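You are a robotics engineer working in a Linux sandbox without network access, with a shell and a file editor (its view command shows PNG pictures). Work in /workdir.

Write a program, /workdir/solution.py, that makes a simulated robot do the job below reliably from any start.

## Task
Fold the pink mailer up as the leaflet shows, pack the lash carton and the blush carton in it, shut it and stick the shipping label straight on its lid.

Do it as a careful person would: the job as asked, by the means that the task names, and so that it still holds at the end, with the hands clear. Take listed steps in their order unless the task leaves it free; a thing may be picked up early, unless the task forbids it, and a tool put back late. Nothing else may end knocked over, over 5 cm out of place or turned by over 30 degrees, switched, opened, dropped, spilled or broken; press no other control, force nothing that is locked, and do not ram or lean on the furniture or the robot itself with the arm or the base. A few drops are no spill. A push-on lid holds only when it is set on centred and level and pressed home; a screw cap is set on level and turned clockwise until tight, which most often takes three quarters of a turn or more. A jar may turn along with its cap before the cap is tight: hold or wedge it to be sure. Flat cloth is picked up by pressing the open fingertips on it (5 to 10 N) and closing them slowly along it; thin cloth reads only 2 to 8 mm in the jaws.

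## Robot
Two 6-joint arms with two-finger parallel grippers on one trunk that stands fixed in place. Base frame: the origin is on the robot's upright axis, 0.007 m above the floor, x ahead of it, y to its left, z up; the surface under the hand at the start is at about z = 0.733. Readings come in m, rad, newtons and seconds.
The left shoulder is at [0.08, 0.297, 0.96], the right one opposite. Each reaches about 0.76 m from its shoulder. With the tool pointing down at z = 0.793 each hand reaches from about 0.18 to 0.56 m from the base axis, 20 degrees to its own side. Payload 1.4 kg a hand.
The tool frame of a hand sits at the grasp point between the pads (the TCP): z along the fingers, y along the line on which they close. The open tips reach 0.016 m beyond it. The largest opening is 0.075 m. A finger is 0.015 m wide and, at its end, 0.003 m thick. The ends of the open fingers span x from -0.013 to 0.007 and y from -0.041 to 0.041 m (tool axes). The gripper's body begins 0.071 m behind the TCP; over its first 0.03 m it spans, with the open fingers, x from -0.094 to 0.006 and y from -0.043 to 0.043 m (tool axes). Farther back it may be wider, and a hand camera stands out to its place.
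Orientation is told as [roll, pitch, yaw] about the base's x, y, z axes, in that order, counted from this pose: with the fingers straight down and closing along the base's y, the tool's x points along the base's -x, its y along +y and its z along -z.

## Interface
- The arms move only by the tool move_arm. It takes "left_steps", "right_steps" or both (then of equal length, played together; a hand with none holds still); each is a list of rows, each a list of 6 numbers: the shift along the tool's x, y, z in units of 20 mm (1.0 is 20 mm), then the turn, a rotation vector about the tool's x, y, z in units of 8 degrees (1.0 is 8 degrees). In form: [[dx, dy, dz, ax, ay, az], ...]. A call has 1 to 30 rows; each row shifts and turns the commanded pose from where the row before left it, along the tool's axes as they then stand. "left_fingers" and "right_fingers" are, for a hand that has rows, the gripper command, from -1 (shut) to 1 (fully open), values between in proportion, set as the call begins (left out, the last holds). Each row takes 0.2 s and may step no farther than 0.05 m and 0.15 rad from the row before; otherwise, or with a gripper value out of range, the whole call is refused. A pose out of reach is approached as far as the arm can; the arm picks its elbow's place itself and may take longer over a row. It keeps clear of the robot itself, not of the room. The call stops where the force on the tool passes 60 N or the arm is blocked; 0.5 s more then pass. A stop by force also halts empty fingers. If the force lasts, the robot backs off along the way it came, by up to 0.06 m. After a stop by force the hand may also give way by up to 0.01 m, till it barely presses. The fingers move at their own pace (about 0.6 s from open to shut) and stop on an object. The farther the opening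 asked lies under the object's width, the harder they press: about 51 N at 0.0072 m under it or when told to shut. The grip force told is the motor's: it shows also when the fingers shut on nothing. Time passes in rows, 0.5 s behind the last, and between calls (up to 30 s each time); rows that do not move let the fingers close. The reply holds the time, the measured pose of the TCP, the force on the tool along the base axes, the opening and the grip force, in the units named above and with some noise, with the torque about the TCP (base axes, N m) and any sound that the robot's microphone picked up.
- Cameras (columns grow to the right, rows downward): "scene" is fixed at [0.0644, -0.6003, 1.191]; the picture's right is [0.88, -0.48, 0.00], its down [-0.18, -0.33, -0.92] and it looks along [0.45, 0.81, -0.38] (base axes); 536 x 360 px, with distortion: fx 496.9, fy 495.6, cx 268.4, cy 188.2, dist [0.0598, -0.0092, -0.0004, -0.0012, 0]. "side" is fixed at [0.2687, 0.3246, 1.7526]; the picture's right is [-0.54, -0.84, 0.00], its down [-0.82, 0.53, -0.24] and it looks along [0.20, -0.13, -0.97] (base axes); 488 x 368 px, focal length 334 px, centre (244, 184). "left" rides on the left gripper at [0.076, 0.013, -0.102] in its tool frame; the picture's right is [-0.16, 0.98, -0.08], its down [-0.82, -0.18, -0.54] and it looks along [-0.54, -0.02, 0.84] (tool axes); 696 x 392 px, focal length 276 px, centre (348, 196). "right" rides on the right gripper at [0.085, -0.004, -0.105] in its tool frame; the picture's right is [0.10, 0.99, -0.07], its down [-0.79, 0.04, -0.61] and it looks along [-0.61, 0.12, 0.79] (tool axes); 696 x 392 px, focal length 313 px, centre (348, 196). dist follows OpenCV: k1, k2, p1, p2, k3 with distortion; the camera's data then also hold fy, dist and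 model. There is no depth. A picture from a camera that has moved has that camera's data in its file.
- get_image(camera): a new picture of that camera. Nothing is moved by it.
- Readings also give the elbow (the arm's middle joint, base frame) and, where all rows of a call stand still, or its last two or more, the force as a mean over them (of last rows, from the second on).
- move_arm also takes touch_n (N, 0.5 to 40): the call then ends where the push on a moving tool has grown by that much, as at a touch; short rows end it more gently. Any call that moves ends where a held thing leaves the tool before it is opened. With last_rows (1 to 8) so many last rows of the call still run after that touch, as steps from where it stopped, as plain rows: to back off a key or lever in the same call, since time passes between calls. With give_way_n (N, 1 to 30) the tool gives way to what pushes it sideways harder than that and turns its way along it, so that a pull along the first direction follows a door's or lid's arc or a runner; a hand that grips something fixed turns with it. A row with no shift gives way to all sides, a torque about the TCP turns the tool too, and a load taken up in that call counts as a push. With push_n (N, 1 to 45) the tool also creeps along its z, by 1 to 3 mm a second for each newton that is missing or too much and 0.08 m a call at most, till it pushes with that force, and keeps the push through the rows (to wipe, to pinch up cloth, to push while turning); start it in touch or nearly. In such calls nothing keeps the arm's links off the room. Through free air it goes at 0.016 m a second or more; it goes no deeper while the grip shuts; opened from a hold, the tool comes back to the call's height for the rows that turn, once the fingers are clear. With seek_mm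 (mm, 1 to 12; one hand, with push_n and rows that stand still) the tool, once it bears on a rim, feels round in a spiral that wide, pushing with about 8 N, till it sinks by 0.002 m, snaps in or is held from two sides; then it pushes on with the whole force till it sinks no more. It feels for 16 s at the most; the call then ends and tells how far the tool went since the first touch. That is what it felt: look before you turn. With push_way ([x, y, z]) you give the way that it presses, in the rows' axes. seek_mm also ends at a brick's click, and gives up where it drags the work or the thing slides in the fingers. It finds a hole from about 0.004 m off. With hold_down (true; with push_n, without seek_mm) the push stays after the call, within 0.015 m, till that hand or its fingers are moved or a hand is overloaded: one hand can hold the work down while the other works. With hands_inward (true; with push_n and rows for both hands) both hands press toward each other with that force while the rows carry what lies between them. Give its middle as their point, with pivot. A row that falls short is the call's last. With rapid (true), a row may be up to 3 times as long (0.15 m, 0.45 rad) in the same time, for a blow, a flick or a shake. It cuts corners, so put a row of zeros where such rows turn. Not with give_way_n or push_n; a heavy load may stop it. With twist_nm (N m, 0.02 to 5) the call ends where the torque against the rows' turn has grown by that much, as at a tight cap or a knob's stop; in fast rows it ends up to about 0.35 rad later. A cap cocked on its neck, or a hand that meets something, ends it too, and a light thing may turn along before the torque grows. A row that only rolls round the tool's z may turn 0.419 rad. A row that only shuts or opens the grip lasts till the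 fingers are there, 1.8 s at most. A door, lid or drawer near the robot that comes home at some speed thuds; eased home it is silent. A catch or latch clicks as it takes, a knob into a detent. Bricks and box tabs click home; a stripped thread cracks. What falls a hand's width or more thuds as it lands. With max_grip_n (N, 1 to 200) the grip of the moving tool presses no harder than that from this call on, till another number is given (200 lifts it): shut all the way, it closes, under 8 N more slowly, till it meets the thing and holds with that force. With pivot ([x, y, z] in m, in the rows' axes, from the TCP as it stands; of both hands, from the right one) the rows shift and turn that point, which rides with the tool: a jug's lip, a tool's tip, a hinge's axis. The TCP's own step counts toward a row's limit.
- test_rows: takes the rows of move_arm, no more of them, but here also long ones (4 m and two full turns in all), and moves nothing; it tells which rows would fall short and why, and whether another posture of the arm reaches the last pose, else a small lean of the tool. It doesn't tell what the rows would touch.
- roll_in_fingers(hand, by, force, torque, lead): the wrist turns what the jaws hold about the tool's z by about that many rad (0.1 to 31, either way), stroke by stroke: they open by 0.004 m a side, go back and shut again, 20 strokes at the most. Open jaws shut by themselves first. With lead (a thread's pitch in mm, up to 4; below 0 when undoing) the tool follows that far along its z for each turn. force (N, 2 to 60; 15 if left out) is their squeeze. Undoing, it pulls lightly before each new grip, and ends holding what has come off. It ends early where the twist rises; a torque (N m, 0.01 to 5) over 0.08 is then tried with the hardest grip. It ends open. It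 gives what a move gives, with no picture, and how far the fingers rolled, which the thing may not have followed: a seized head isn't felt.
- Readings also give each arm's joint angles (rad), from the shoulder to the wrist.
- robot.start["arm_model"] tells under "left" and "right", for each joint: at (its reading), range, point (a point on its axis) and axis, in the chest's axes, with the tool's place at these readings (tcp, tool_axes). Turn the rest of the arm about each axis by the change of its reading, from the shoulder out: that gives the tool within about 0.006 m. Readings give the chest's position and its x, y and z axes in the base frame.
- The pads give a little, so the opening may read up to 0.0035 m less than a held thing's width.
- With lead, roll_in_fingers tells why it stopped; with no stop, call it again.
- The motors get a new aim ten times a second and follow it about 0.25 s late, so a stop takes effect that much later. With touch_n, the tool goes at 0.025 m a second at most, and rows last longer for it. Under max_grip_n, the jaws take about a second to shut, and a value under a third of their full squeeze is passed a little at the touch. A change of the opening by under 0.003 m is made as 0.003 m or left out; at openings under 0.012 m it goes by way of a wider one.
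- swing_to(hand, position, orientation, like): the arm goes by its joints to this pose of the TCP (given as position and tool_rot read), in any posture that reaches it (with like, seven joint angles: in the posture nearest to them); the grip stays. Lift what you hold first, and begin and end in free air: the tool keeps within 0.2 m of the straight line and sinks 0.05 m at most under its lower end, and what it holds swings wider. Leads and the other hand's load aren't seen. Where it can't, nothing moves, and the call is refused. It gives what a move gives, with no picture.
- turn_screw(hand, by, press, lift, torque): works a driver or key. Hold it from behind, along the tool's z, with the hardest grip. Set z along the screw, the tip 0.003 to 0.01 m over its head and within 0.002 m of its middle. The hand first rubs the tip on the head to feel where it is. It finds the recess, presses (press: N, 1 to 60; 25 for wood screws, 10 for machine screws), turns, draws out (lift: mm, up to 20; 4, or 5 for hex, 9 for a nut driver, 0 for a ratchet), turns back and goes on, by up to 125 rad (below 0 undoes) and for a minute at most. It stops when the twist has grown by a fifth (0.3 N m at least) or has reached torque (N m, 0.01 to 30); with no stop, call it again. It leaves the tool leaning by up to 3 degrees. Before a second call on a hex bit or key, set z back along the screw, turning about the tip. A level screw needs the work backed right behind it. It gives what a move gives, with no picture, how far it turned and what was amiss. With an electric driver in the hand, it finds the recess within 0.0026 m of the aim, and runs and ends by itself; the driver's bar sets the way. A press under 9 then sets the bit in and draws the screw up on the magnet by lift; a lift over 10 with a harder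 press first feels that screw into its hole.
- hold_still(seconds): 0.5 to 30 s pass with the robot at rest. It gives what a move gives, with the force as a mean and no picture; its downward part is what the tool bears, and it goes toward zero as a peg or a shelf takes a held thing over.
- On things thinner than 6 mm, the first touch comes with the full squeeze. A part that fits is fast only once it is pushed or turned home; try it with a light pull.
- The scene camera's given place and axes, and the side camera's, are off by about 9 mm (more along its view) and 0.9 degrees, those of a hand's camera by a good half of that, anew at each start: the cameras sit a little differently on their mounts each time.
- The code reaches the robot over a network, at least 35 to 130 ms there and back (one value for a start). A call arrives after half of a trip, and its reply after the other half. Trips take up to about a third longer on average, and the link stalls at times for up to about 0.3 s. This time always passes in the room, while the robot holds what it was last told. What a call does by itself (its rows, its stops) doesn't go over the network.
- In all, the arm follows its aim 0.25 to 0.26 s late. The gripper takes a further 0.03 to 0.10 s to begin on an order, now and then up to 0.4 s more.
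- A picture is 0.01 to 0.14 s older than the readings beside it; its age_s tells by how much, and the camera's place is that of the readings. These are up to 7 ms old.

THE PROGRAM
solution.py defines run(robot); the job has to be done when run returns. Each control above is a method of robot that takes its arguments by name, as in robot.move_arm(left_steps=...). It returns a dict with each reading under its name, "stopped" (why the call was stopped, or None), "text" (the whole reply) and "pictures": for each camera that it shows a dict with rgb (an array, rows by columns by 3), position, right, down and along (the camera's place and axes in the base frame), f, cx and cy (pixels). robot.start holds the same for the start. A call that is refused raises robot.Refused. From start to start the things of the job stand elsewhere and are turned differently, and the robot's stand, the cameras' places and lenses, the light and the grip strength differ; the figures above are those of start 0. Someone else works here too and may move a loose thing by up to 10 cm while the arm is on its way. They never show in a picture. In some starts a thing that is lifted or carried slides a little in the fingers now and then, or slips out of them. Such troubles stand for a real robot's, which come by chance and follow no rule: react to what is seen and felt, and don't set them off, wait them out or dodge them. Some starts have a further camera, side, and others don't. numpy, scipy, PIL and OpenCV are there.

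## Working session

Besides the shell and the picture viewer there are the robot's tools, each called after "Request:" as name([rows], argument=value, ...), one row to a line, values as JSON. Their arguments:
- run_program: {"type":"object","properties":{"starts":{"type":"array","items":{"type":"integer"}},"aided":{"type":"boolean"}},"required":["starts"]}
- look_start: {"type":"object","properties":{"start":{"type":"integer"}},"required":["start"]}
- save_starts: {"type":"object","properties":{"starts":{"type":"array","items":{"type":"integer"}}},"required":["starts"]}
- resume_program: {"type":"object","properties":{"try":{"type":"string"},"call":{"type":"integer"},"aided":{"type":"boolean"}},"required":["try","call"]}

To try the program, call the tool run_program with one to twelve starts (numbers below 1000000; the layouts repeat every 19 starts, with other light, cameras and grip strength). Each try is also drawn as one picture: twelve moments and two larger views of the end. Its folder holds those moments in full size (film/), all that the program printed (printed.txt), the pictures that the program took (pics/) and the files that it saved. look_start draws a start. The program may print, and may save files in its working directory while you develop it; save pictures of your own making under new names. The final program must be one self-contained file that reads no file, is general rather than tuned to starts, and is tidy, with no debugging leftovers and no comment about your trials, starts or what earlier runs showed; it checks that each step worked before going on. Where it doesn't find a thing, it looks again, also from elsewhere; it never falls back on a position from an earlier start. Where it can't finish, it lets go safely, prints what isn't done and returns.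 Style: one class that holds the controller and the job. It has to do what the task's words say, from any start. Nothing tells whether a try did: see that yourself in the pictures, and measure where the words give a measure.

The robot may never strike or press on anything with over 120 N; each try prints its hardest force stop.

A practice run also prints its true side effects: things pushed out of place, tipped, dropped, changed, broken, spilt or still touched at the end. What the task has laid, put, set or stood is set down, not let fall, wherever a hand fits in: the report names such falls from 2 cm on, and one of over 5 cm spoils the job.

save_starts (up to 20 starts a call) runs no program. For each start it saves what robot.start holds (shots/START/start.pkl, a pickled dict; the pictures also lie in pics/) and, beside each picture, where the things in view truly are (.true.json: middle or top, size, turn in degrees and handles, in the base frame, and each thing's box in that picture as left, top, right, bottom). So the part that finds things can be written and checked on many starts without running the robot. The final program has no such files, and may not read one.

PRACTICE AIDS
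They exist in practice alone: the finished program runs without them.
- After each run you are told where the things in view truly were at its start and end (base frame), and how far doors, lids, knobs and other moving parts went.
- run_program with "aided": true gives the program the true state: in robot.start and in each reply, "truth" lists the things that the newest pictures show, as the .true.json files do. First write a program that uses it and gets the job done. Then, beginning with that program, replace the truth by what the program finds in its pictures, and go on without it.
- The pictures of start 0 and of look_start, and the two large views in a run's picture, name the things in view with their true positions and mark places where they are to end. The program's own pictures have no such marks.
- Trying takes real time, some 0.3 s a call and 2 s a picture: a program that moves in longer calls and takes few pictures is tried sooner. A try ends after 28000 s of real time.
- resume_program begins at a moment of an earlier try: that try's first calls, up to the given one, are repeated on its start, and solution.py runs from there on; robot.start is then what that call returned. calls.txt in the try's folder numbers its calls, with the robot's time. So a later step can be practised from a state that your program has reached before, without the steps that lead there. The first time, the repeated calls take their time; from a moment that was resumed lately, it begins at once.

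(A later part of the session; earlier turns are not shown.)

```bash
cd /workdir && ./s.sh 'pressed|\] (pre|slid) ' | grep -v "carton\|flat"
```

```text
## runs/088_start107 == 30 cal
[49 49.3] seen box[-0 0 0] 0  == 49 room
[54 59.7] slid 19 to 10 l[-133 92 3] F[3 6 2] w0.0 r[157 -85 2] F[-1 -4 7] w0.0 box[18 5 0] -9 
[55 60.7] slid on l[-134 91 3] F[ 4 10 6] w0.0 r[167 -50 1] F[ 3 -2 2] w0.0 box[23 22 0] -2 
[56 61.5] slid on l[-137 90 2] F[ 5 7 10] w0.0 r[167 -50 1] F[ 5 -2 6] w0.0 box[23 21 0] -2 
[62 63.4] seen box[17 12 0] 1 
[67 63.4] seen box[ 0 -0 0] 0  == 67 placed
[88 95.1] seen box[-1 6 0] -0 bw=23 lbe=26 == 88 ajar == 100 front
[112 137.8] pre l[-81 24 132] F[-5 3 11] w2.3 r[ 45 -65 29] F[ 5 -3 11] w2.0 box[ 3 -2 0] 0 bw=95 fw=73 lbe=26 lfe=18 l=17
[121 150.7] seen box[ 10 -16 2] -0 tilt1 bw=64 lbe=22 l=16 == 121 back
[128 154.3] seen box[ 5 -16 0] 1 bw=57 lbe=22 l=30 == 128 poseR
[140 172.3] seen box[0 9 4] 3 tilt4 bw=53 fw=68 lbe=22 llw=-3 l=40 == 140 crease
[157 204.3] seen box[ -4 -46 10] -1 tilt10 bw=39 fw=64 lbe=22 l=53 rbe=70 == 157 rears
[166 213.6] seen box[ 0 -47 15] 3 tilt15 bw=53 lbe=22 llw=-3 l=48 rbe=70 riw=7 rwt=7
 ! 167 215.1 ["right hand out of reach, approached as far as the arm can: row 1 (row 1: the arm would meet the robot's body; short by 0.025 m and 0.052 rad)"]
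send:513 <move:487 <roll_side:1170 <<lambda>:1543 <experiment:1574 RuntimeError('a move fell short (out of reach)')
## runs/088_start19 == 30 cal
[48 45.8] seen box[0 0 0] 1  == 48 room
[52 53.9] slid 40 to -1 l[-171 -14 2] F[-8 7 4] w0.0 r[167 42 1] F[ 6 -12 4] w0.0 box[ 1 29 0] -17 
[53 54.9] slid on l[-168 -20 1] F[-8 10 7] w0.0 r[165 58 1] F[-3 3 1] w0.0 box[ 1 34 0] -14 
[54 56.0] slid on l[-168 -19 1] F[-12 11 11] w0.0 r[148 101 3] F[-3 5 -2] w0.0 box[-8 55 0] -6 rbe=3
[60 57.8] seen box[-4 45 0] -10 
[64 64.5] slid 34 to 10 l[-139 111 2] F[1 8 4] w0.0 r[158 -59 1] F[ 0 -3 3] w0.0 box[12 27 0] -7 
[65 65.4] slid on l[-141 110 1] F[ 3 10 7] w0.0 r[157 -59 1] F[ 2 -5 5] w0.0 box[12 27 0] -7 
[66 66.4] slid on l[-144 109 2] F[ 4 14 9] w0.0 r[157 -59 1] F[-1 3 5] w0.0 box[12 25 0] -7 
[72 68.2] seen box[ 9 13 0] -1 
[77 68.2] seen box[0 0 0] -0  == 77 placed
[98 97.8] seen box[4 1 0] 1 bw=23 lbe=24 == 98 ajar == 110 front
[122 137.7] pre l[-85 19 121] F[-5 4 7] w2.2 r[ 53 -66 22] F[ 2 -2 8] w2.2 box[ 1 -3 2] -0 tilt1 bw=103 fw=74 lbe=24 lfe=16 l=10
[131 150.4] seen box[11 4 6] 1 tilt4 bw=78 lbe=9 == 131 back
[138 154.2] seen box[ 3 -0 2] 1 tilt1 bw=84 lbe=9 lfe=16 == 138 poseR
[150 171.6] seen box[2 7 0] 2 bw=88 fw=93 lbe=9 llw=-4 rfe=-36 == 150 crease
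[167 203.4] seen box[-4 -8 0] -3 bw=84 fw=93 lbe=9 rbe=71 rfe=8 == 167 rears
[176 212.0] seen box[0 4 0] 1 bw=89 lbe=9 rbe=71 rfe=9 riw=5 row=3 rwt=5
[186 224.4] pressed 14 r[93 -1 11] F[ 2 -3 16] w2.6 box[-2 -8 0] -4 bw=90 lbe=9 rbe=85 rfe=9 rwt=35
[188 225.9] pressed 22 r[92 -2 11] F[ 3 -4 27] w2.6 box[-2 -8 0] -4 bw=90 lbe=9 rbe=85 rfe=9 rwt=35
[190 227.3] pressed 30 r[93 -4 7] F[ 3 -4 32] w2.6 box[-2 -8 0] -4 bw=90 lbe=9 rbe=85 rfe=9 rwt=35
[197 228.9] seen box[-3 -8 0] -4 bw=90 lbe=9 rbe=85 rfe=9 rwt=35 == 197 rside
[206 238.0] seen box[-4 4 0] -10 bw=90 fw=82 rbe=80 rfe=9 rwt=35 == 206 swap
[221 263.4] seen box[0 0 0] -5 bw=90 lfe=86 rbe=80 rfe=9 rwt=35 == 221 lears
[229 269.4] seen box[7 3 0] -1 bw=90 fw=83 low=4 lwt=3 rbe=81 rfe=9 rwt=35
[239 282.4] pressed 14 l[-93 10 12] F[-1 -0 13] w1.9 box[-1 -1 0] 1 bw=90 lbe=67 lfe=90 lwt=30 rbe=81 rfe=9 rwt=35
[241 283.9] pressed 22 l[-92 11 12] F[ 0 -0 18] w1.9 box[-1 -1 0] 1 bw=90 lbe=67 lfe=90 lwt=30 rbe=81 rfe=9 rwt=35
[243 285.3] pressed 30 l[-93 7 5] F[ 0 -3 24] w2.6 box[-1 -1 0] 1 bw=90 lbe=67 lfe=90 lwt=30 rbe=81 rfe=9 rwt=35
[250 287.0] seen box[-1 -1 0] 1 lbe=67 lfe=89 lwt=30 rbe=81 rfe=9 rwt=35 == 250 lside
[258 293.3] seen box[-6 1 0] 0 lbe=56 lfe=86 lwt=30 rbe=81 rfe=9 rwt=35 == 258 tray
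[273 314.1] seen box[ 1 -5 0] 2 lbe=56 lfe=86 lwt=30 rbe=81 rwt=35 == 273 ridges
```

```bash
cd /workdir && wc -l src/*.py dev/*.py && cat b.sh build.sh last.sh s.sh g.sh h.sh m.sh
```

```text
   383 src/a_head.py
   146 src/b_core.py
   139 src/c_calib.py
   183 src/c_see.py
    97 src/d_plan.py
   246 src/e_fold.py
    79 src/f_lid.py
    93 src/f_pack.py
    45 src/g_label.py
    58 dev/base0.py
    11 dev/chain.py
   100 dev/devlib.py
    15 dev/e1.py
    54 dev/e10.py
    30 dev/e11.py
    19 dev/e12.py
     6 dev/e13.py
    12 dev/e14.py
    21 dev/e15.py
     9 dev/e16.py
    24 dev/e17.py
    20 dev/e18.py
    21 dev/e19.py
    20 dev/e2.py
     4 dev/e20.py
    10 dev/e21.py
    16 dev/e22.py
    37 dev/e3.py
    29 dev/e4.py
    27 dev/e5.py
    17 dev/e6.py
    23 dev/e7.py
    27 dev/e8.py
    19 dev/e9.py
   201 dev/e_fold_old.py
   208 dev/e_fold_v2.py
   227 dev/e_fold_v3.py
    29 dev/kin.py
     1 dev/none.py
    57 dev/vis0.py
     9 dev/x.py
  2772 total
#!/bin/bash
# b.sh K : dev build that runs K steps
cd /workdir; K=$1 ./build.sh dev/e10.py dev/chain.py
#!/bin/bash
# build.sh exp.py : dev build ; build.sh : final
cd /workdir
if [ -n "$1" ]; then cat src/[a-y]_*.py dev/devlib.py $@ > solution.py; echo "K=${K:-99}" >> solution.py; cat src/[a-y]_*.py dev/devlib.py > lib.py; else cat src/*.py > solution.py; fi
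python3 -m py_compile solution.py
#!/bin/bash
cd /workdir; n=$(ls runs | tail -1 | cut -d_ -f1); for d in runs/${n}_*; do echo "## $d"; cat $d/out.txt; done; date
#!/bin/bash
# summary of the last real run
./last.sh | grep -E "^##|seen|!|Error|==|\{'flat|carton |$1" | tr -s ' ' | cut -c1-${W:-170} | sed -z 's/\n== state/ ==/g'
#!/bin/bash
# terse filter for tray-stage logs
grep -v "\] seen" | sed -E 's/ bw=[89]. fw=[89].//; s/ [lr][bf]e=(8[5-9]|9[0-4])//g; s/ (r|l)(iw|ow|wt)=(8[7-9]|9[0-3])//g; s/[LR]\.(tip|pad)>(left|right|front|back|lid|floor|tuck)[a-z_]*:[0-9]+ ?//g' | cut -c1-190
#!/bin/bash
# only lines with trouble
grep -E "GUARD|GHOST|FEED|BENT|Error|took|feeder|\{'flat|carton |>table|\] slid|before [0-9]" | sed -E 's/ (bw|fw|[lr](be|fe|iw|ow|wt|lw)|tf|l)=-?[0-9]+//g; s/[LR]\.(tip|pad)>(left|right|front|back|lid|floor|tuck|table|lash|blush)[a-z_]*:[0-9]+ ?//g; s/ F\[[^]]*\]//g' | grep -vE "\| *$" | cut -c1-200
#!/bin/bash
cd /workdir; ./build.sh dev/e10.py dev/chain.py && python3 rep.py "$@" | sed 's/[LR].tip>floor:[12].//; s/box. *-*0 -*0 -*0. -*0//' | cut -c1-230
```

```bash
cd /workdir && cat src/a_head.py src/b_core.py
```

```text
"""Folds a roll-end mailer with two arms, packs two cartons in it, shuts it and labels it.

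Lengths are in mm, forces in N and angles in rad unless a name or comment says degrees.
A pose is a 4x4 matrix. The mailer's frame lies on the table under the middle of its floor,
with x toward a side wall, y toward the lid and z up.
"""
import re

import cv2
import numpy as np
from scipy import ndimage
from scipy.optimize import least_squares
from scipy.spatial.transform import Rotation

DEG = np.pi / 180
SIDE = {"left": 1, "right": -1}
OTHER = {"left": "right", "right": "left"}

# The arm: each joint's axis, the link behind it, its range, its motor's stiffness in N mm / rad,
# and how far it gives, unseen by the motor, for each rad that the motor gives.
AXES = (2, 1, 1, 1, 0, 2)
LINKS = np.array([[20, 0, 0], [0, 0, 264], [245, 0, 60], [0, 0, -74], [0, 0, 0], [-44, 0, -166.3]])
LOW = np.array([-2.58, -1.536, -1.536, -3.107, -1.536, -2.059])
HIGH = np.array([2.58, 2.059, 1.483, -0.035, 1.536, 2.059])
STIFFNESS = np.array([80, 80, 80, 28, 11, 10.5]) * 1e3
GIVE = np.array([0.24, 0.11, 0.04, 0.12, 0.08, 0.1])
DOWN = np.diag([-1.0, 1.0, -1.0])
TIP = np.array([0.0, 0.0, 16.0])
BASE = np.eye(4)
SLACK = np.zeros((2, 3))

# The arm's shape as rows of balls: the frame that carries a row, its first and last ball (x, y, z, radius), its count.
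SHAPE = [(frame, np.linspace(first, last, count)) for frame, first, last, count in (
    (6, (0, 0, 10, 6), (-8, 0, -50, 16), 5), (6, (-12, 0, -4, 6), (-79, 0, -55, 10), 5),
    (6, (-85, -35, -67, 11), (-85, 35, -67, 11), 4), (6, (-5, -35, -67, 11), (-5, 35, -67, 11), 4),
    (6, (-45, -33, -67, 13), (-45, 33, -67, 13), 3), (6, (-44, 0, -100, 30), (-44, 0, -166, 33), 4),
    (6, (92, 0, -115, 20), (92, 0, -115, 20), 1), (6, (65, 0, -112, 8), (0, 0, -108, 8), 4),
    (3, (20, 0, -74, 34), (64, 0, -74, 36), 3), (3, (0, -20, 0, 33), (0, 20, 0, 33), 2),
    (2, (0, 0, 40, 45), (205, 0, 60, 35), 6))]

# Poses of the left hand for calibrating on the blank: x, y, height over the table, roll, pitch, yaw.
SURVEY = ((280, 170, 200, 0, 6, -20), (330, 200, 130, -30, 0, -10), (400, 230, 140, 0, -20, -80),
          (470, 230, 130, 15, 15, -105), (370, 230, 160, -5, 5, -65), (400, 150, 140, -20, -25, 10),
          (300, 160, 130, -10, 18, 25))

# Poses for looking round the table, given in the same way.
ROUNDS = ((400, 380, 200, 0, -25, 0), (270, 400, 195, 0, 8, 20), (420, 200, 200, 0, -30, -20),
          (370, 440, 190, 0, -20, 50), (300, 200, 195, 0, 0, -20))

# The label, how high it lies on its feeder, and the cartons' usual sizes.
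LABEL = np.array([(30, -42.5, 0), (30, 42.5, 0), (-30, 42.5, 0), (-30, -42.5, 0)])
FEEDER_HEIGHT = 75
CARTONS = {"lash": np.array([96, 45]), "blush": np.array([52, 52])}
CARTON_HEIGHT = 17.5

# The mailer's die cut.
CARD = 2.7
LID_TOP = 64.2
HALF_OUTLINE = np.array([
    (12, -119.5), (95, -119.5), (95, -117.5), (123, -115.5), (147, -101.5), (147, -62.5), (144, -58),
    (161.3, -58), (161.3, -53.6), (168, -53.6), (229, -51.3), (229, -40), (231.5, -38), (231.5, -20),
    (229, -18), (229, 18), (231.5, 20), (231.5, 38), (229, 40), (229, 51.3), (168, 53.6), (161.3, 53.6),
    (161.3, 58), (144, 58), (147, 62.5), (147, 101.5), (123, 115.5), (95, 117.5), (91, 119.4), (87.2, 122),
    (98, 124.5), (110, 131.5), (121, 142.5), (131, 155), (140.3, 170), (140.3, 205), (87.2, 222.5),
    (87.2, 229.2), (82, 229.2), (82, 266), (80.5, 273.7), (76.1, 280.1), (69.7, 284.5), (62, 286)])
OUTLINE = np.r_[HALF_OUTLINE, HALF_OUTLINE[::-1] * [-1, 1], [(-9, -113), (-4, -109), (4, -109), (9, -113)]]
OUTLINE = np.c_[OUTLINE, np.full(len(OUTLINE), CARD)]
HUB = np.array([0, 45, 0])

# Where the right hand passes lower than the feeder's top while it folds its side.
RIGHT_SWEEP = ((300, -125, 0), (335, -34, 0), (320, 56, 0), (275, 175, 0))

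# Nooks of the outline that face each other: a fingertip's seat in the one and in the other (x, y, way out in degrees).
NOOKS = [((-114, 124, 166), (114, 124, 14))]
for far_nook in ((154, 65, 45), (114, 124, 14), (89, 230, 37)):
    NOOKS += [((-154, -65, -135), far_nook), ((154, -65, -45), (-far_nook[0], far_nook[1], 180 - far_nook[2]))]

# Its panels: the one it hangs on, the way from there, how far out its crease lies, and its corners on the blank.
PANELS = {
    "floor": (None, (0, 0), 0, [(-98.2, -56.5), (98.2, -56.5), (98.2, 56.5), (-98.2, 56.5)]),
    "front": ("floor", (0, -1), 56.5, [(95, -56.5), (-95, -56.5), (-95, -119.4), (95, -119.4)]),
    "back": ("floor", (0, 1), 56.5, [(-95, 56.5), (95, 56.5), (95, 119.4), (-95, 119.4)]),
    "lid": ("back", (0, 1), 119.4, [(-87.2, 119.4), (87.2, 119.4), (87.2, 229.2), (-87.2, 229.2)]),
    "tuck": ("lid", (0, 1), 229.2, [(-82, 229.2), (82, 229.2), (82, 270), (76, 281), (66, 286),
                                    (-66, 286), (-76, 281), (-82, 270)]),
    **{f"{side} {name}": (parent.format(side), (-sign, 0), crease, [(-sign * x, y) for x, y in corners])
       for side, sign in SIDE.items() for name, parent, crease, corners in (
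           ("front ear", "front", 95, [(95, -59.5), (95, -117.5), (123, -115.5), (147, -101.5), (147, -62.5)]),
           ("back ear", "back", 95, [(95, 59.5), (95, 117.5), (123, 115.5), (147, 101.5), (147, 62.5)]),
           ("outer", "floor", 98.2, [(98.2, -58), (98.2, 58), (161.3, 58), (161.3, -58)]),
           ("top", "{} outer", 161.3, [(161.3, -53.6), (161.3, 53.6), (168, 53.6), (168, -53.6)]),
           ("inner", "{} top", 168, [(168, -53.6), (168, 53.6), (229, 51.3), (229, -51.3)]),
           ("wing", "lid", 87.2, [(87.2, 222.5), (87.2, 122), (98, 124.5), (110, 131.5), (121, 142.5),
                                  (131, 155), (140.3, 170), (140.3, 205)]))}}


def turn(axis, angle):
    """Rotation matrix about the x, y or z axis (0, 1, 2)."""
    c, s = np.cos(angle), np.sin(angle)
    i, j = (axis + 1) % 3, (axis + 2) % 3
    rot = np.eye(3)
    rot[i, i], rot[i, j], rot[j, i], rot[j, j] = c, -s, s, c
    return rot


def from_rotvec(vec):
    return cv2.Rodrigues(np.array(vec, float))[0]


def to_rotvec(rot):
    return Rotation.from_matrix(rot).as_rotvec()


def pose(place=(0, 0, 0), rot=None):
    out = np.eye(4)
    out[:3, 3] = place
    if rot is not None:
        out[:3, :3] = rot
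    return out


def nudge(six):
    """The small pose given by a shift and a rotation vector."""
    return pose(six[:3], from_rotvec(six[3:]))


def level_pose(x, y, z, yaw):
    return pose((x, y, z), turn(2, yaw))


def yaw_of(frame):
    return np.arctan2(frame[1, 0], frame[0, 0])


def invert(frame):
    return pose(-frame[:3, :3].T @ frame[:3, 3], frame[:3, :3].T)


def carry(frame, points):
    return np.asarray(points, float) @ frame[:3, :3].T + frame[:3, 3]


def between(a, b, share):
    spin = to_rotvec(a[:3, :3].T @ b[:3, :3])
    return pose(a[:3, 3] + share * (b[:3, 3] - a[:3, 3]), a[:3, :3] @ from_rotvec(share * spin))


def unit(vec):
    vec = np.asarray(vec, float)
    return vec / (np.linalg.norm(vec, axis=-1, keepdims=True) + 1e-12)


def wrap(angle, period=2 * np.pi):
    return (angle + period / 2) % period - period / 2


def hand_rot(roll, pitch, yaw):
    """A hand's orientation from angles in degrees, counted from fingers down and closing along y."""
    return turn(2, yaw * DEG) @ turn(1, pitch * DEG) @ turn(0, roll * DEG) @ DOWN


def slant(lean, heading):
    """The direction that leans from straight down toward a heading, both in degrees."""
    return turn(2, heading * DEG) @ [np.sin(lean * DEG), 0, -np.cos(lean * DEG)]


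def aimed(along, camera):
    """A hand's orientation from the way its fingers point and the side on which its camera stands."""
    along = unit(along)
    closing = unit(np.cross(along, camera))
    return np.array([np.cross(closing, along), closing, along]).T


def spot(frame, place, rot, push=(0, 0, 0), at=None):
    """A point of a path, given in a frame: the fingertips' pose, and their force and torque for a push at a point."""
    torque = np.zeros(3) if at is None else np.cross(np.subtract(at, place), push)
    return frame @ pose(place, rot), np.array([push, torque]) @ frame[:3, :3].T


def folded(angles):
    """For each panel, the pose that takes it from the flat blank to where the creases' angles (degrees) put it."""
    frames = {"floor": BASE}
    for name, (parent, way, crease, _) in PANELS.items():
        if parent:
            rot = from_rotvec(np.array([way[1], -way[0], 0]) * angles.get(name, 0) * DEG)
            hinge = np.array([way[0] * crease, way[1] * crease, CARD / 2])
            frames[name] = frames[parent] @ pose(hinge - rot @ hinge, rot)
    return frames


def arm_frames(hand, joints):
    """The frames at the six joints, each turned by its joint, and then the tool's."""
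    place, rot, frames = np.array([60.0, 300 * SIDE[hand], 960]), np.eye(3), []
    for axis, angle, link in zip(AXES, joints, LINKS):
        rot = rot @ turn(axis, angle)
        frames.append(pose(place, rot))
        place = place + rot @ link
    return frames + [pose(place, rot @ DOWN)]


def arm_joints(hand, tool):
    """The joint angles for a tool pose, and how far they are from their limits (below 0: out of reach)."""
    rot = tool[:3, :3] @ DOWN
    wrist = tool[:3, 3] - rot @ LINKS[5] - [60, 300 * SIDE[hand], 960]
    yaw = np.arctan2(wrist[1], wrist[0])
    rest = turn(2, -yaw) @ rot
    pitch = np.arctan2(rest[0, 2], rest[2, 2])
    out, up = np.hypot(wrist[0], wrist[1]) - 20 + 74 * np.sin(pitch), wrist[2] + 74 * np.cos(pitch)
    span, upper, fore = np.hypot(out, up), 264, np.hypot(245, 60)
    shoulder = np.arctan2(out, up) - np.arccos(np.clip((upper**2 + span**2 - fore**2) / (2 * upper * span), -1, 1))
    elbow = np.arccos(np.clip((span**2 - upper**2 - fore**2) / (2 * upper * fore), -1, 1)) - np.arctan2(245, 60)
    joints = np.array([yaw, shoulder, elbow, pitch - shoulder - elbow,
                       -np.arcsin(np.clip(rest[1, 2], -1, 1)), np.arctan2(rest[1, 0], rest[1, 1])])
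    return joints, min((joints - LOW).min(), (HIGH - joints).min(), (upper + fore - span) / 100)


def within_reach(hand, tip, joints):
    """The fingertip pose nearest to tip that the arm can take from these joint angles; it gives up orientation first."""
    if arm_joints(hand, tip @ pose(-TIP))[1] >= 0.07:
        return tip

    def misfit(x):
        gap = invert(tip) @ arm_frames(hand, x)[6] @ pose(TIP)
        return np.r_[gap[:3, 3], 30 * to_rotvec(gap[:3, :3])]

    low, high = np.r_[LOW[:2] + 0.07, -1.0, LOW[3:] + 0.07], HIGH - 0.07
    fit = least_squares(misfit, np.clip(joints, low + 0.01, high - 0.01), bounds=(low, high), max_nfev=20, ftol=1e-3)
    return arm_frames(hand, fit.x)[6] @ pose(TIP)


def arm_balls(frames):
    """Balls (x, y, z, radius) that fill the hand and the forearm."""
    return np.concatenate([np.c_[carry(frames[index], row[:, :3]), row[:, 3]] for index, row in SHAPE])


def ball_gap(some, others):
    return (np.linalg.norm(some[:, None, :3] - others[:, :3], axis=2) - some[:, None, 3] - others[:, 3]).min()


def block_gap(balls, frame, half):
    """How far the nearest of the balls is from a block, given by its middle's frame and half its size."""
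    beyond = np.abs(carry(invert(frame), balls[:, :3])) - half
    return (np.linalg.norm(np.maximum(beyond, 0), axis=1) + np.minimum(beyond.max(1), 0) - balls[:, 3]).min()


def body_gap(frames):
    """How far the hand is from where the robot's own guard stops it in front of the shoulders."""
    guard = np.c_[carry(frames[6], [(-32, 0, -67), (82, 0, -120), (-44, 0, -185)]), [93, 45, 45]]
    upper_arm = np.c_[np.linspace(frames[0][:3, 3] - [0, 0, 60], frames[2][:3, 3], 8), np.full(8, 30)]
    return min(block_gap(guard, pose((0, 0, 829)), (138, 440, 21)), ball_gap(guard[:2], upper_arm))


def joint_torques(frames, point, force, torque=None):
    """The torque about each joint of a force and a torque that act at a point of the hand."""
    places = np.array([f[:3, 3] for f in frames[:6]])
    axes = np.array([f[:3, axis] for f, axis in zip(frames, AXES)])
    return np.cross(axes, point - places) @ force + (0 if torque is None else axes @ torque)


def true_tool(hand, joints, errors):
    """The tool's pose, given the joints' zero errors (6), the give of elbow and wrist (3) and a shift (3)."""
    frames = arm_frames(hand, joints)
    sag = joint_torques(frames, carry(frames[6], (-44, 0, -105)), np.array([0, 0, -0.011]))
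    tool = arm_frames(hand, joints + errors[:6] + np.r_[0, 0, errors[6:9] * (sag[2:5] - [2.5, 0, 0]), 0])[6]
    tool[:3, 3] += errors[9:12]
    return tool


def camera_pose(picture):
    u, _, v = np.linalg.svd(np.array([picture["right"], picture["down"], picture["along"]]).T)
    return pose(1000 * np.asarray(picture["position"]), u @ v)


def project(view, points, eye=None):
    """Pixels (column, row) and depths of points in a view."""
    local = carry(invert(view["eye"] if eye is None else eye), points)
    depth = np.maximum(local[..., 2], 1)
    u, v = local[..., 0] / depth, local[..., 1] / depth
    if view.get("dist") is not None:
        k1, k2, p1, p2, k3 = view["dist"]
        r = np.minimum(u * u + v * v, 1)
        gain = 1 + r * (k1 + r * (k2 + r * k3))
        u, v = u * gain + 2 * p1 * u * v + p2 * (r + 2 * u * u), v * gain + p1 * (r + 2 * v * v) + 2 * p2 * u * v
    pixels = np.stack([view["f"] * u + view["cx"] - 0.5, view.get("fy", view["f"]) * v + view["cy"] - 0.5], -1)
    return pixels, local[..., 2]


def in_view(view, pixels, depth, border=3):
    rows, cols = view["rgb"].shape[:2]
    return (depth > 15) & (pixels >= border).all(-1) & (pixels < [cols - 1 - border, rows - 1 - border]).all(-1)


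def sample(image, pixels):
    """Interpolated values of an image at a 2-d array of pixels."""
    pixels = np.clip(pixels, -1e4, 1e4).astype(np.float32)
    return cv2.remap(image, pixels[..., 0], pixels[..., 1], cv2.INTER_LINEAR, borderMode=cv2.BORDER_REPLICATE)


def along_edges(corners, step, shortest=8):
    """Points spread along a closed polygon's longer edges, and the edges' directions there."""
    points, ways = [], []
    for a, b in zip(corners, np.roll(corners, -1, 0)):
        length = np.linalg.norm(b - a)
        if length >= shortest:
            count = max(1, int(length / step))
            points += [a + (b - a) * (i + 0.5) / count for i in range(count)]
            ways += [(b - a) / length] * count
    return np.array(points), np.array(ways)


def on_plane(view, pixels, height):
    """Where the rays through pixels of an undistorted view meet a level plane (x, y)."""
    rays = np.c_[(pixels + 0.5 - [view["cx"], view["cy"]]) / view["f"], np.ones(len(pixels))] @ view["eye"][:3, :3].T
    return view["eye"][:2, 3] + rays[:, :2] * (height - view["eye"][2, 3]) / np.minimum(rays[:, 2:], -0.05)


def match_shape(image, inner, outer=None):
    """Finds a polygon in a top view that is high inside it and low around it: x, y, yaw and the mean contrast."""
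    best = (-np.inf,)
    for yaw in np.arange(0, 360, 4) * DEG:
        inside, around = (cv2.fillPoly(np.zeros((141, 141), np.float32), [np.int32(
            (np.array(corners)[:, :2] @ turn(2, yaw)[:2, :2].T / 5 + 70)[:, ::-1] * 16)], 1, shift=4)
            for corners in (inner, inner if outer is None else outer))
        around = cv2.dilate(around, np.ones((9, 9), np.uint8))
        score = cv2.filter2D(np.float32(image), -1, inside - 0.5 * around * (1 - inside), borderType=cv2.BORDER_CONSTANT)
        best = max(best, (score.max() / inside.sum(), *np.unravel_index(score.argmax(), score.shape), yaw))
    contrast, row, col, yaw = best
    return 5 * row, 5 * col - 800, yaw, contrast


def log_colour(rgb):
    return np.log(cv2.GaussianBlur(rgb.astype(np.float32), (0, 0), 0.7) + 12)


def log_pink(rgb):
    """How pink each pixel is; neither brightness nor a colour cast changes the differences."""
    return log_colour(rgb) @ np.float32([1, -2, 1])


def strongest_step(image, usable, pixels, normals, reach):
    """Where the image falls most steeply along each normal: offsets in pixels and heights of the steps."""
    offsets = np.arange(-reach - 3, reach + 3.01, 0.5)
    lines = pixels[:, None] + offsets[None, :, None] * normals[:, None]
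    values, good = sample(image, lines), sample(usable.astype(np.float32), lines) > 0.5
    fall = 0.65 * (values[:, 4:-8] - values[:, 8:-4] + values[:, 5:-7] - values[:, 7:-5])
    index = np.arange(len(fall))
    best = (fall * (good[:, 12:] & good[:, :-12])).argmax(1).clip(1, fall.shape[1] - 2)
    before, peak, after = (fall[index, best + i] for i in (-1, 0, 1))
    fine = ((before - after) / (before + after - 2 * peak - 1e-9) / 4).clip(-0.5, 0.5)
    return offsets[6:-6][best] + fine, peak * (good[index, best] & good[index, best + 12])


def follow_edges(views, place, choose, size, reaches):
    """Fits a model to where the views' images fall off across its edges.

    place gives the edges' points for size numbers, each in units of its own doubt; choose gives for them and a view
    the outward normals and which points show. reaches tell, round by round, how far to search, in mm.
    Returns the numbers, and for each point in how many views it fitted and in how many it should have.
    """
    numbers = np.zeros(size)
    for reach in reaches:
        points, matches = place(numbers), []
        for view in views:
            pixels, depth = project(view, points)
            normals, shown = choose(view, numbers)
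            shown = shown & in_view(view, pixels, depth)
            span = int(np.clip(reach * view["f"] / np.median(depth[shown] if shown.any() else 500), 2, 40))
            offset, height = strongest_step(view["image"], view["usable"], pixels, normals, span)
            found = shown & (height > 0.3)
            shown &= sample(np.float32(view["usable"]), pixels[None])[0] > 0.5
            matches.append((view, found, shown, (pixels + offset[:, None] * normals)[found], normals[found] / max(0.7, span / 5)))

        def misfits(x):
            moved = place(x)
            return [((project(view, moved[found])[0] - targets) * across).sum(1) for view, found, _, targets, across in matches]

        numbers = least_squares(lambda x: np.concatenate(misfits(x) + [x / 2] * 8), numbers, loss="cauchy", max_nfev=8).x
    fitted = np.zeros(len(points))
    for (_, found, *_), misfit in zip(matches, misfits(numbers)):
        fitted[found] += np.abs(misfit) < 3
    return numbers, fitted, sum(shown | found for _, found, shown, *_ in matches)


class MailerJob:
    """The controller of both arms and the job that they do."""

    def __init__(self, robot):
        self.robot = robot
        self.reading = robot.start
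        self.aim = {hand: self.read_tool(hand) for hand in SIDE}
        self.errors = {hand: np.zeros(12) for hand in SIDE}
        self.trim = {hand: np.zeros(6) for hand in SIDE}
        self.goal = {hand: (self.aim[hand] @ pose(TIP), SLACK) for hand in SIDE}
        self.load = {hand: SLACK for hand in SIDE}
        pictures = robot.start["pictures"]
        self.mount = {hand: invert(self.aim[hand]) @ camera_pose(pictures[hand]) for hand in SIDE}
        self.fixed_eye = {name: camera_pose(pictures[name]) for name in pictures if name not in SIDE}
        self.table = 740.0
        self.middle = 0.0
        self.box = self.label = self.corner = None
        self.cartons, self.places = {}, {}
        self.angles = dict.fromkeys(PANELS, 0.0)
        self.heard = []
        self.colours, self.unhidden = {}, {}

    # ---------------------------------------------------------------- readings

    def read_tool(self, hand):
        rot = Rotation.from_euler("xyz", self.reading[hand + "_tool_rot"]).as_matrix() @ DOWN
        return pose(1000 * np.asarray(self.reading[hand + "_position"]), rot)

    def read_joints(self, hand):
        return arm_joints(hand, self.read_tool(hand))[0]

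    def tool(self, hand):
        joints = self.read_joints(hand)
        if self.goal[hand][1].any():
            joints -= GIVE * (arm_joints(hand, self.aim[hand])[0] - self.trim[hand] - joints)
        return true_tool(hand, joints, self.errors[hand])

    def tip(self, hand):
        """The pose of the point midway between the fingertips."""
        return self.tool(hand) @ pose(TIP)

    def opening(self, hand):
        return 1000 * self.reading[hand + "_gripper_width"]

    def force(self, hand):
        return np.asarray(self.reading[hand + "_wrist_force"], float)

    def look(self, camera):
        view = dict(self.robot.get_image(camera=camera)["pictures"][camera], name=camera)
        if camera in SIDE:
            view.update(joints=self.read_joints(camera), eye=self.tool(camera) @ self.mount[camera])
        else:
            view.update(eye=self.fixed_eye[camera])
        return view

    # ---------------------------------------------------------------- motion

    def motor_joints(self, hand, tip):
        """The joint readings at which the fingertips truly have this pose."""
        wanted = tip @ pose(-TIP)
        target = arm_joints(hand, wanted)[0]
        joints = target
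        for _ in range(2):
            joints = joints + target - arm_joints(hand, true_tool(hand, joints, self.errors[hand]))[0]
        return joints

    def command(self, hand, tip, push):
        """The tool pose to ask for, so that the soft arm has its fingertips at tip while they push with push."""
        possible = within_reach(hand, tip, self.read_joints(hand))
        gap = invert(tip) @ possible
        if np.linalg.norm(gap[:3, 3]) > 10 or np.linalg.norm(to_rotvec(gap[:3, :3])) > 0.5:
            raise RuntimeError(f"the {hand} hand can't reach {tip[:3, 3].round()}")
        bent(self, hand, gap)
        joints = self.motor_joints(hand, possible)
        joints += self.trim[hand] + joint_torques(arm_frames(hand, joints), tip[:3, 3], *push) * (1 + GIVE) / STIFFNESS
        return arm_frames(hand, np.clip(joints, LOW + 0.04, HIGH - 0.04))[6]

    def move(self, fingers=None, speed=150, squeeze=None, **paths):
        """Takes the hands together through lists of (fingertip pose, push), at most at speed in mm/s.

        A hand that has no list and holds the mailer down pushes back against the other.
        """
        self.load.update({hand: path[-1][1] for hand, path in paths.items()})
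        for hand in set(SIDE) - set(paths):
            if self.load[hand][0, 2] < -12:
                paths[hand] = [(self.goal[hand][0], self.load[hand] - push * [[0.8, 0.8, 0], [0, 0, 0]])
                               for _, push in paths[OTHER[hand]]]
        stops = {hand: [] for hand in paths}
        for index in range(max(map(len, paths.values()))):
            goals = {hand: path[min(index, len(path) - 1)] for hand, path in paths.items()}
            count = 1
            for hand, (tip, push) in goals.items():
                step = invert(self.goal[hand][0]) @ tip
                count = max(count, np.linalg.norm(step[:3, 3]) / (0.2 * speed),
                            np.linalg.norm(to_rotvec(step[:3, :3])) / 0.125,
                            np.linalg.norm(push[0] - self.goal[hand][1][0]) / 6)
            count = int(np.ceil(count))
            for hand, (tip, push) in goals.items():
                start, load = self.goal[hand]
                stops[hand] += [self.command(hand, between(start, tip, i / count), load + (push - load) * i / count)
                                for i in range(1, count + 1)]
                self.goal[hand] = (tip, push)
        options = {hand + "_fingers": width / 37.5 - 1 for hand, width in (fingers or {}).items()}
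        self.send(stops, options if squeeze is None else dict(options, max_grip_n=squeeze))

    def send(self, stops, options):
        """Turns commanded tool poses into rows and plays them; a call that ends as the jaws' load gives way goes on."""
        rows, served = {hand: [] for hand in stops}, []
        for index, aims in enumerate(zip(*stops.values())):
            steps = [invert(self.aim[hand]) @ aim for hand, aim in zip(stops, aims)]
            count = int(max(max(np.linalg.norm(s[:3, 3]) / 48, np.linalg.norm(to_rotvec(s[:3, :3])) / 0.147)
                            for s in steps)) + 1
            served += [index] * count
            for hand, aim, step in zip(stops, aims, steps):
                spin = to_rotvec(step[:3, :3]) / count
                rows[hand] += [np.r_[from_rotvec(-i * spin) @ step[:3, 3] / count / 20, spin / (8 * DEG)].tolist()
                               for i in range(count)]
                self.aim[hand] = aim
        for first in range(0, len(served), 30):
            self.note(self.robot.move_arm(**{h + "_steps": r[first:first + 30] for h, r in rows.items()}, **options))
            why = self.reading["stopped"] or ("out of reach" if "out of reach" in self.reading["text"] else None)
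            if why:
                self.aim.update({hand: self.read_tool(hand) for hand in stops})
                slip = re.search(r"row (\d+).*left the tool", why)
                if slip:
                    index = served[first + int(slip[1]) - 1]
                    return self.send({hand: aims[index:] for hand, aims in stops.items()}, options)
                for hand in stops:
                    self.goal[hand], self.trim[hand], self.load[hand] = (self.tip(hand), SLACK), np.zeros(6), SLACK
                raise RuntimeError(f"a move fell short ({why})")

    def note(self, reply):
        self.reading = reply
        self.heard += [line for line in reply["text"].splitlines() if "click" in line or "thud" in line]

    def settle(self, *hands, within=1.0):
        """In free air, corrects the commands for what friction and weight keep the hands from their goals."""
        for _ in range(3):
            off = [h for h in hands if np.linalg.norm(self.tip(h)[:3, 3] - self.goal[h][0][:3, 3]) > within]
            if not off:
                break
            for hand in off:
                miss = self.motor_joints(hand, self.goal[hand][0]) - self.read_joints(hand)
                self.trim[hand] = np.clip(self.trim[hand] + 0.8 * miss, -0.04, 0.04)
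            self.move(**{hand: [self.goal[hand]] for hand in off})
```

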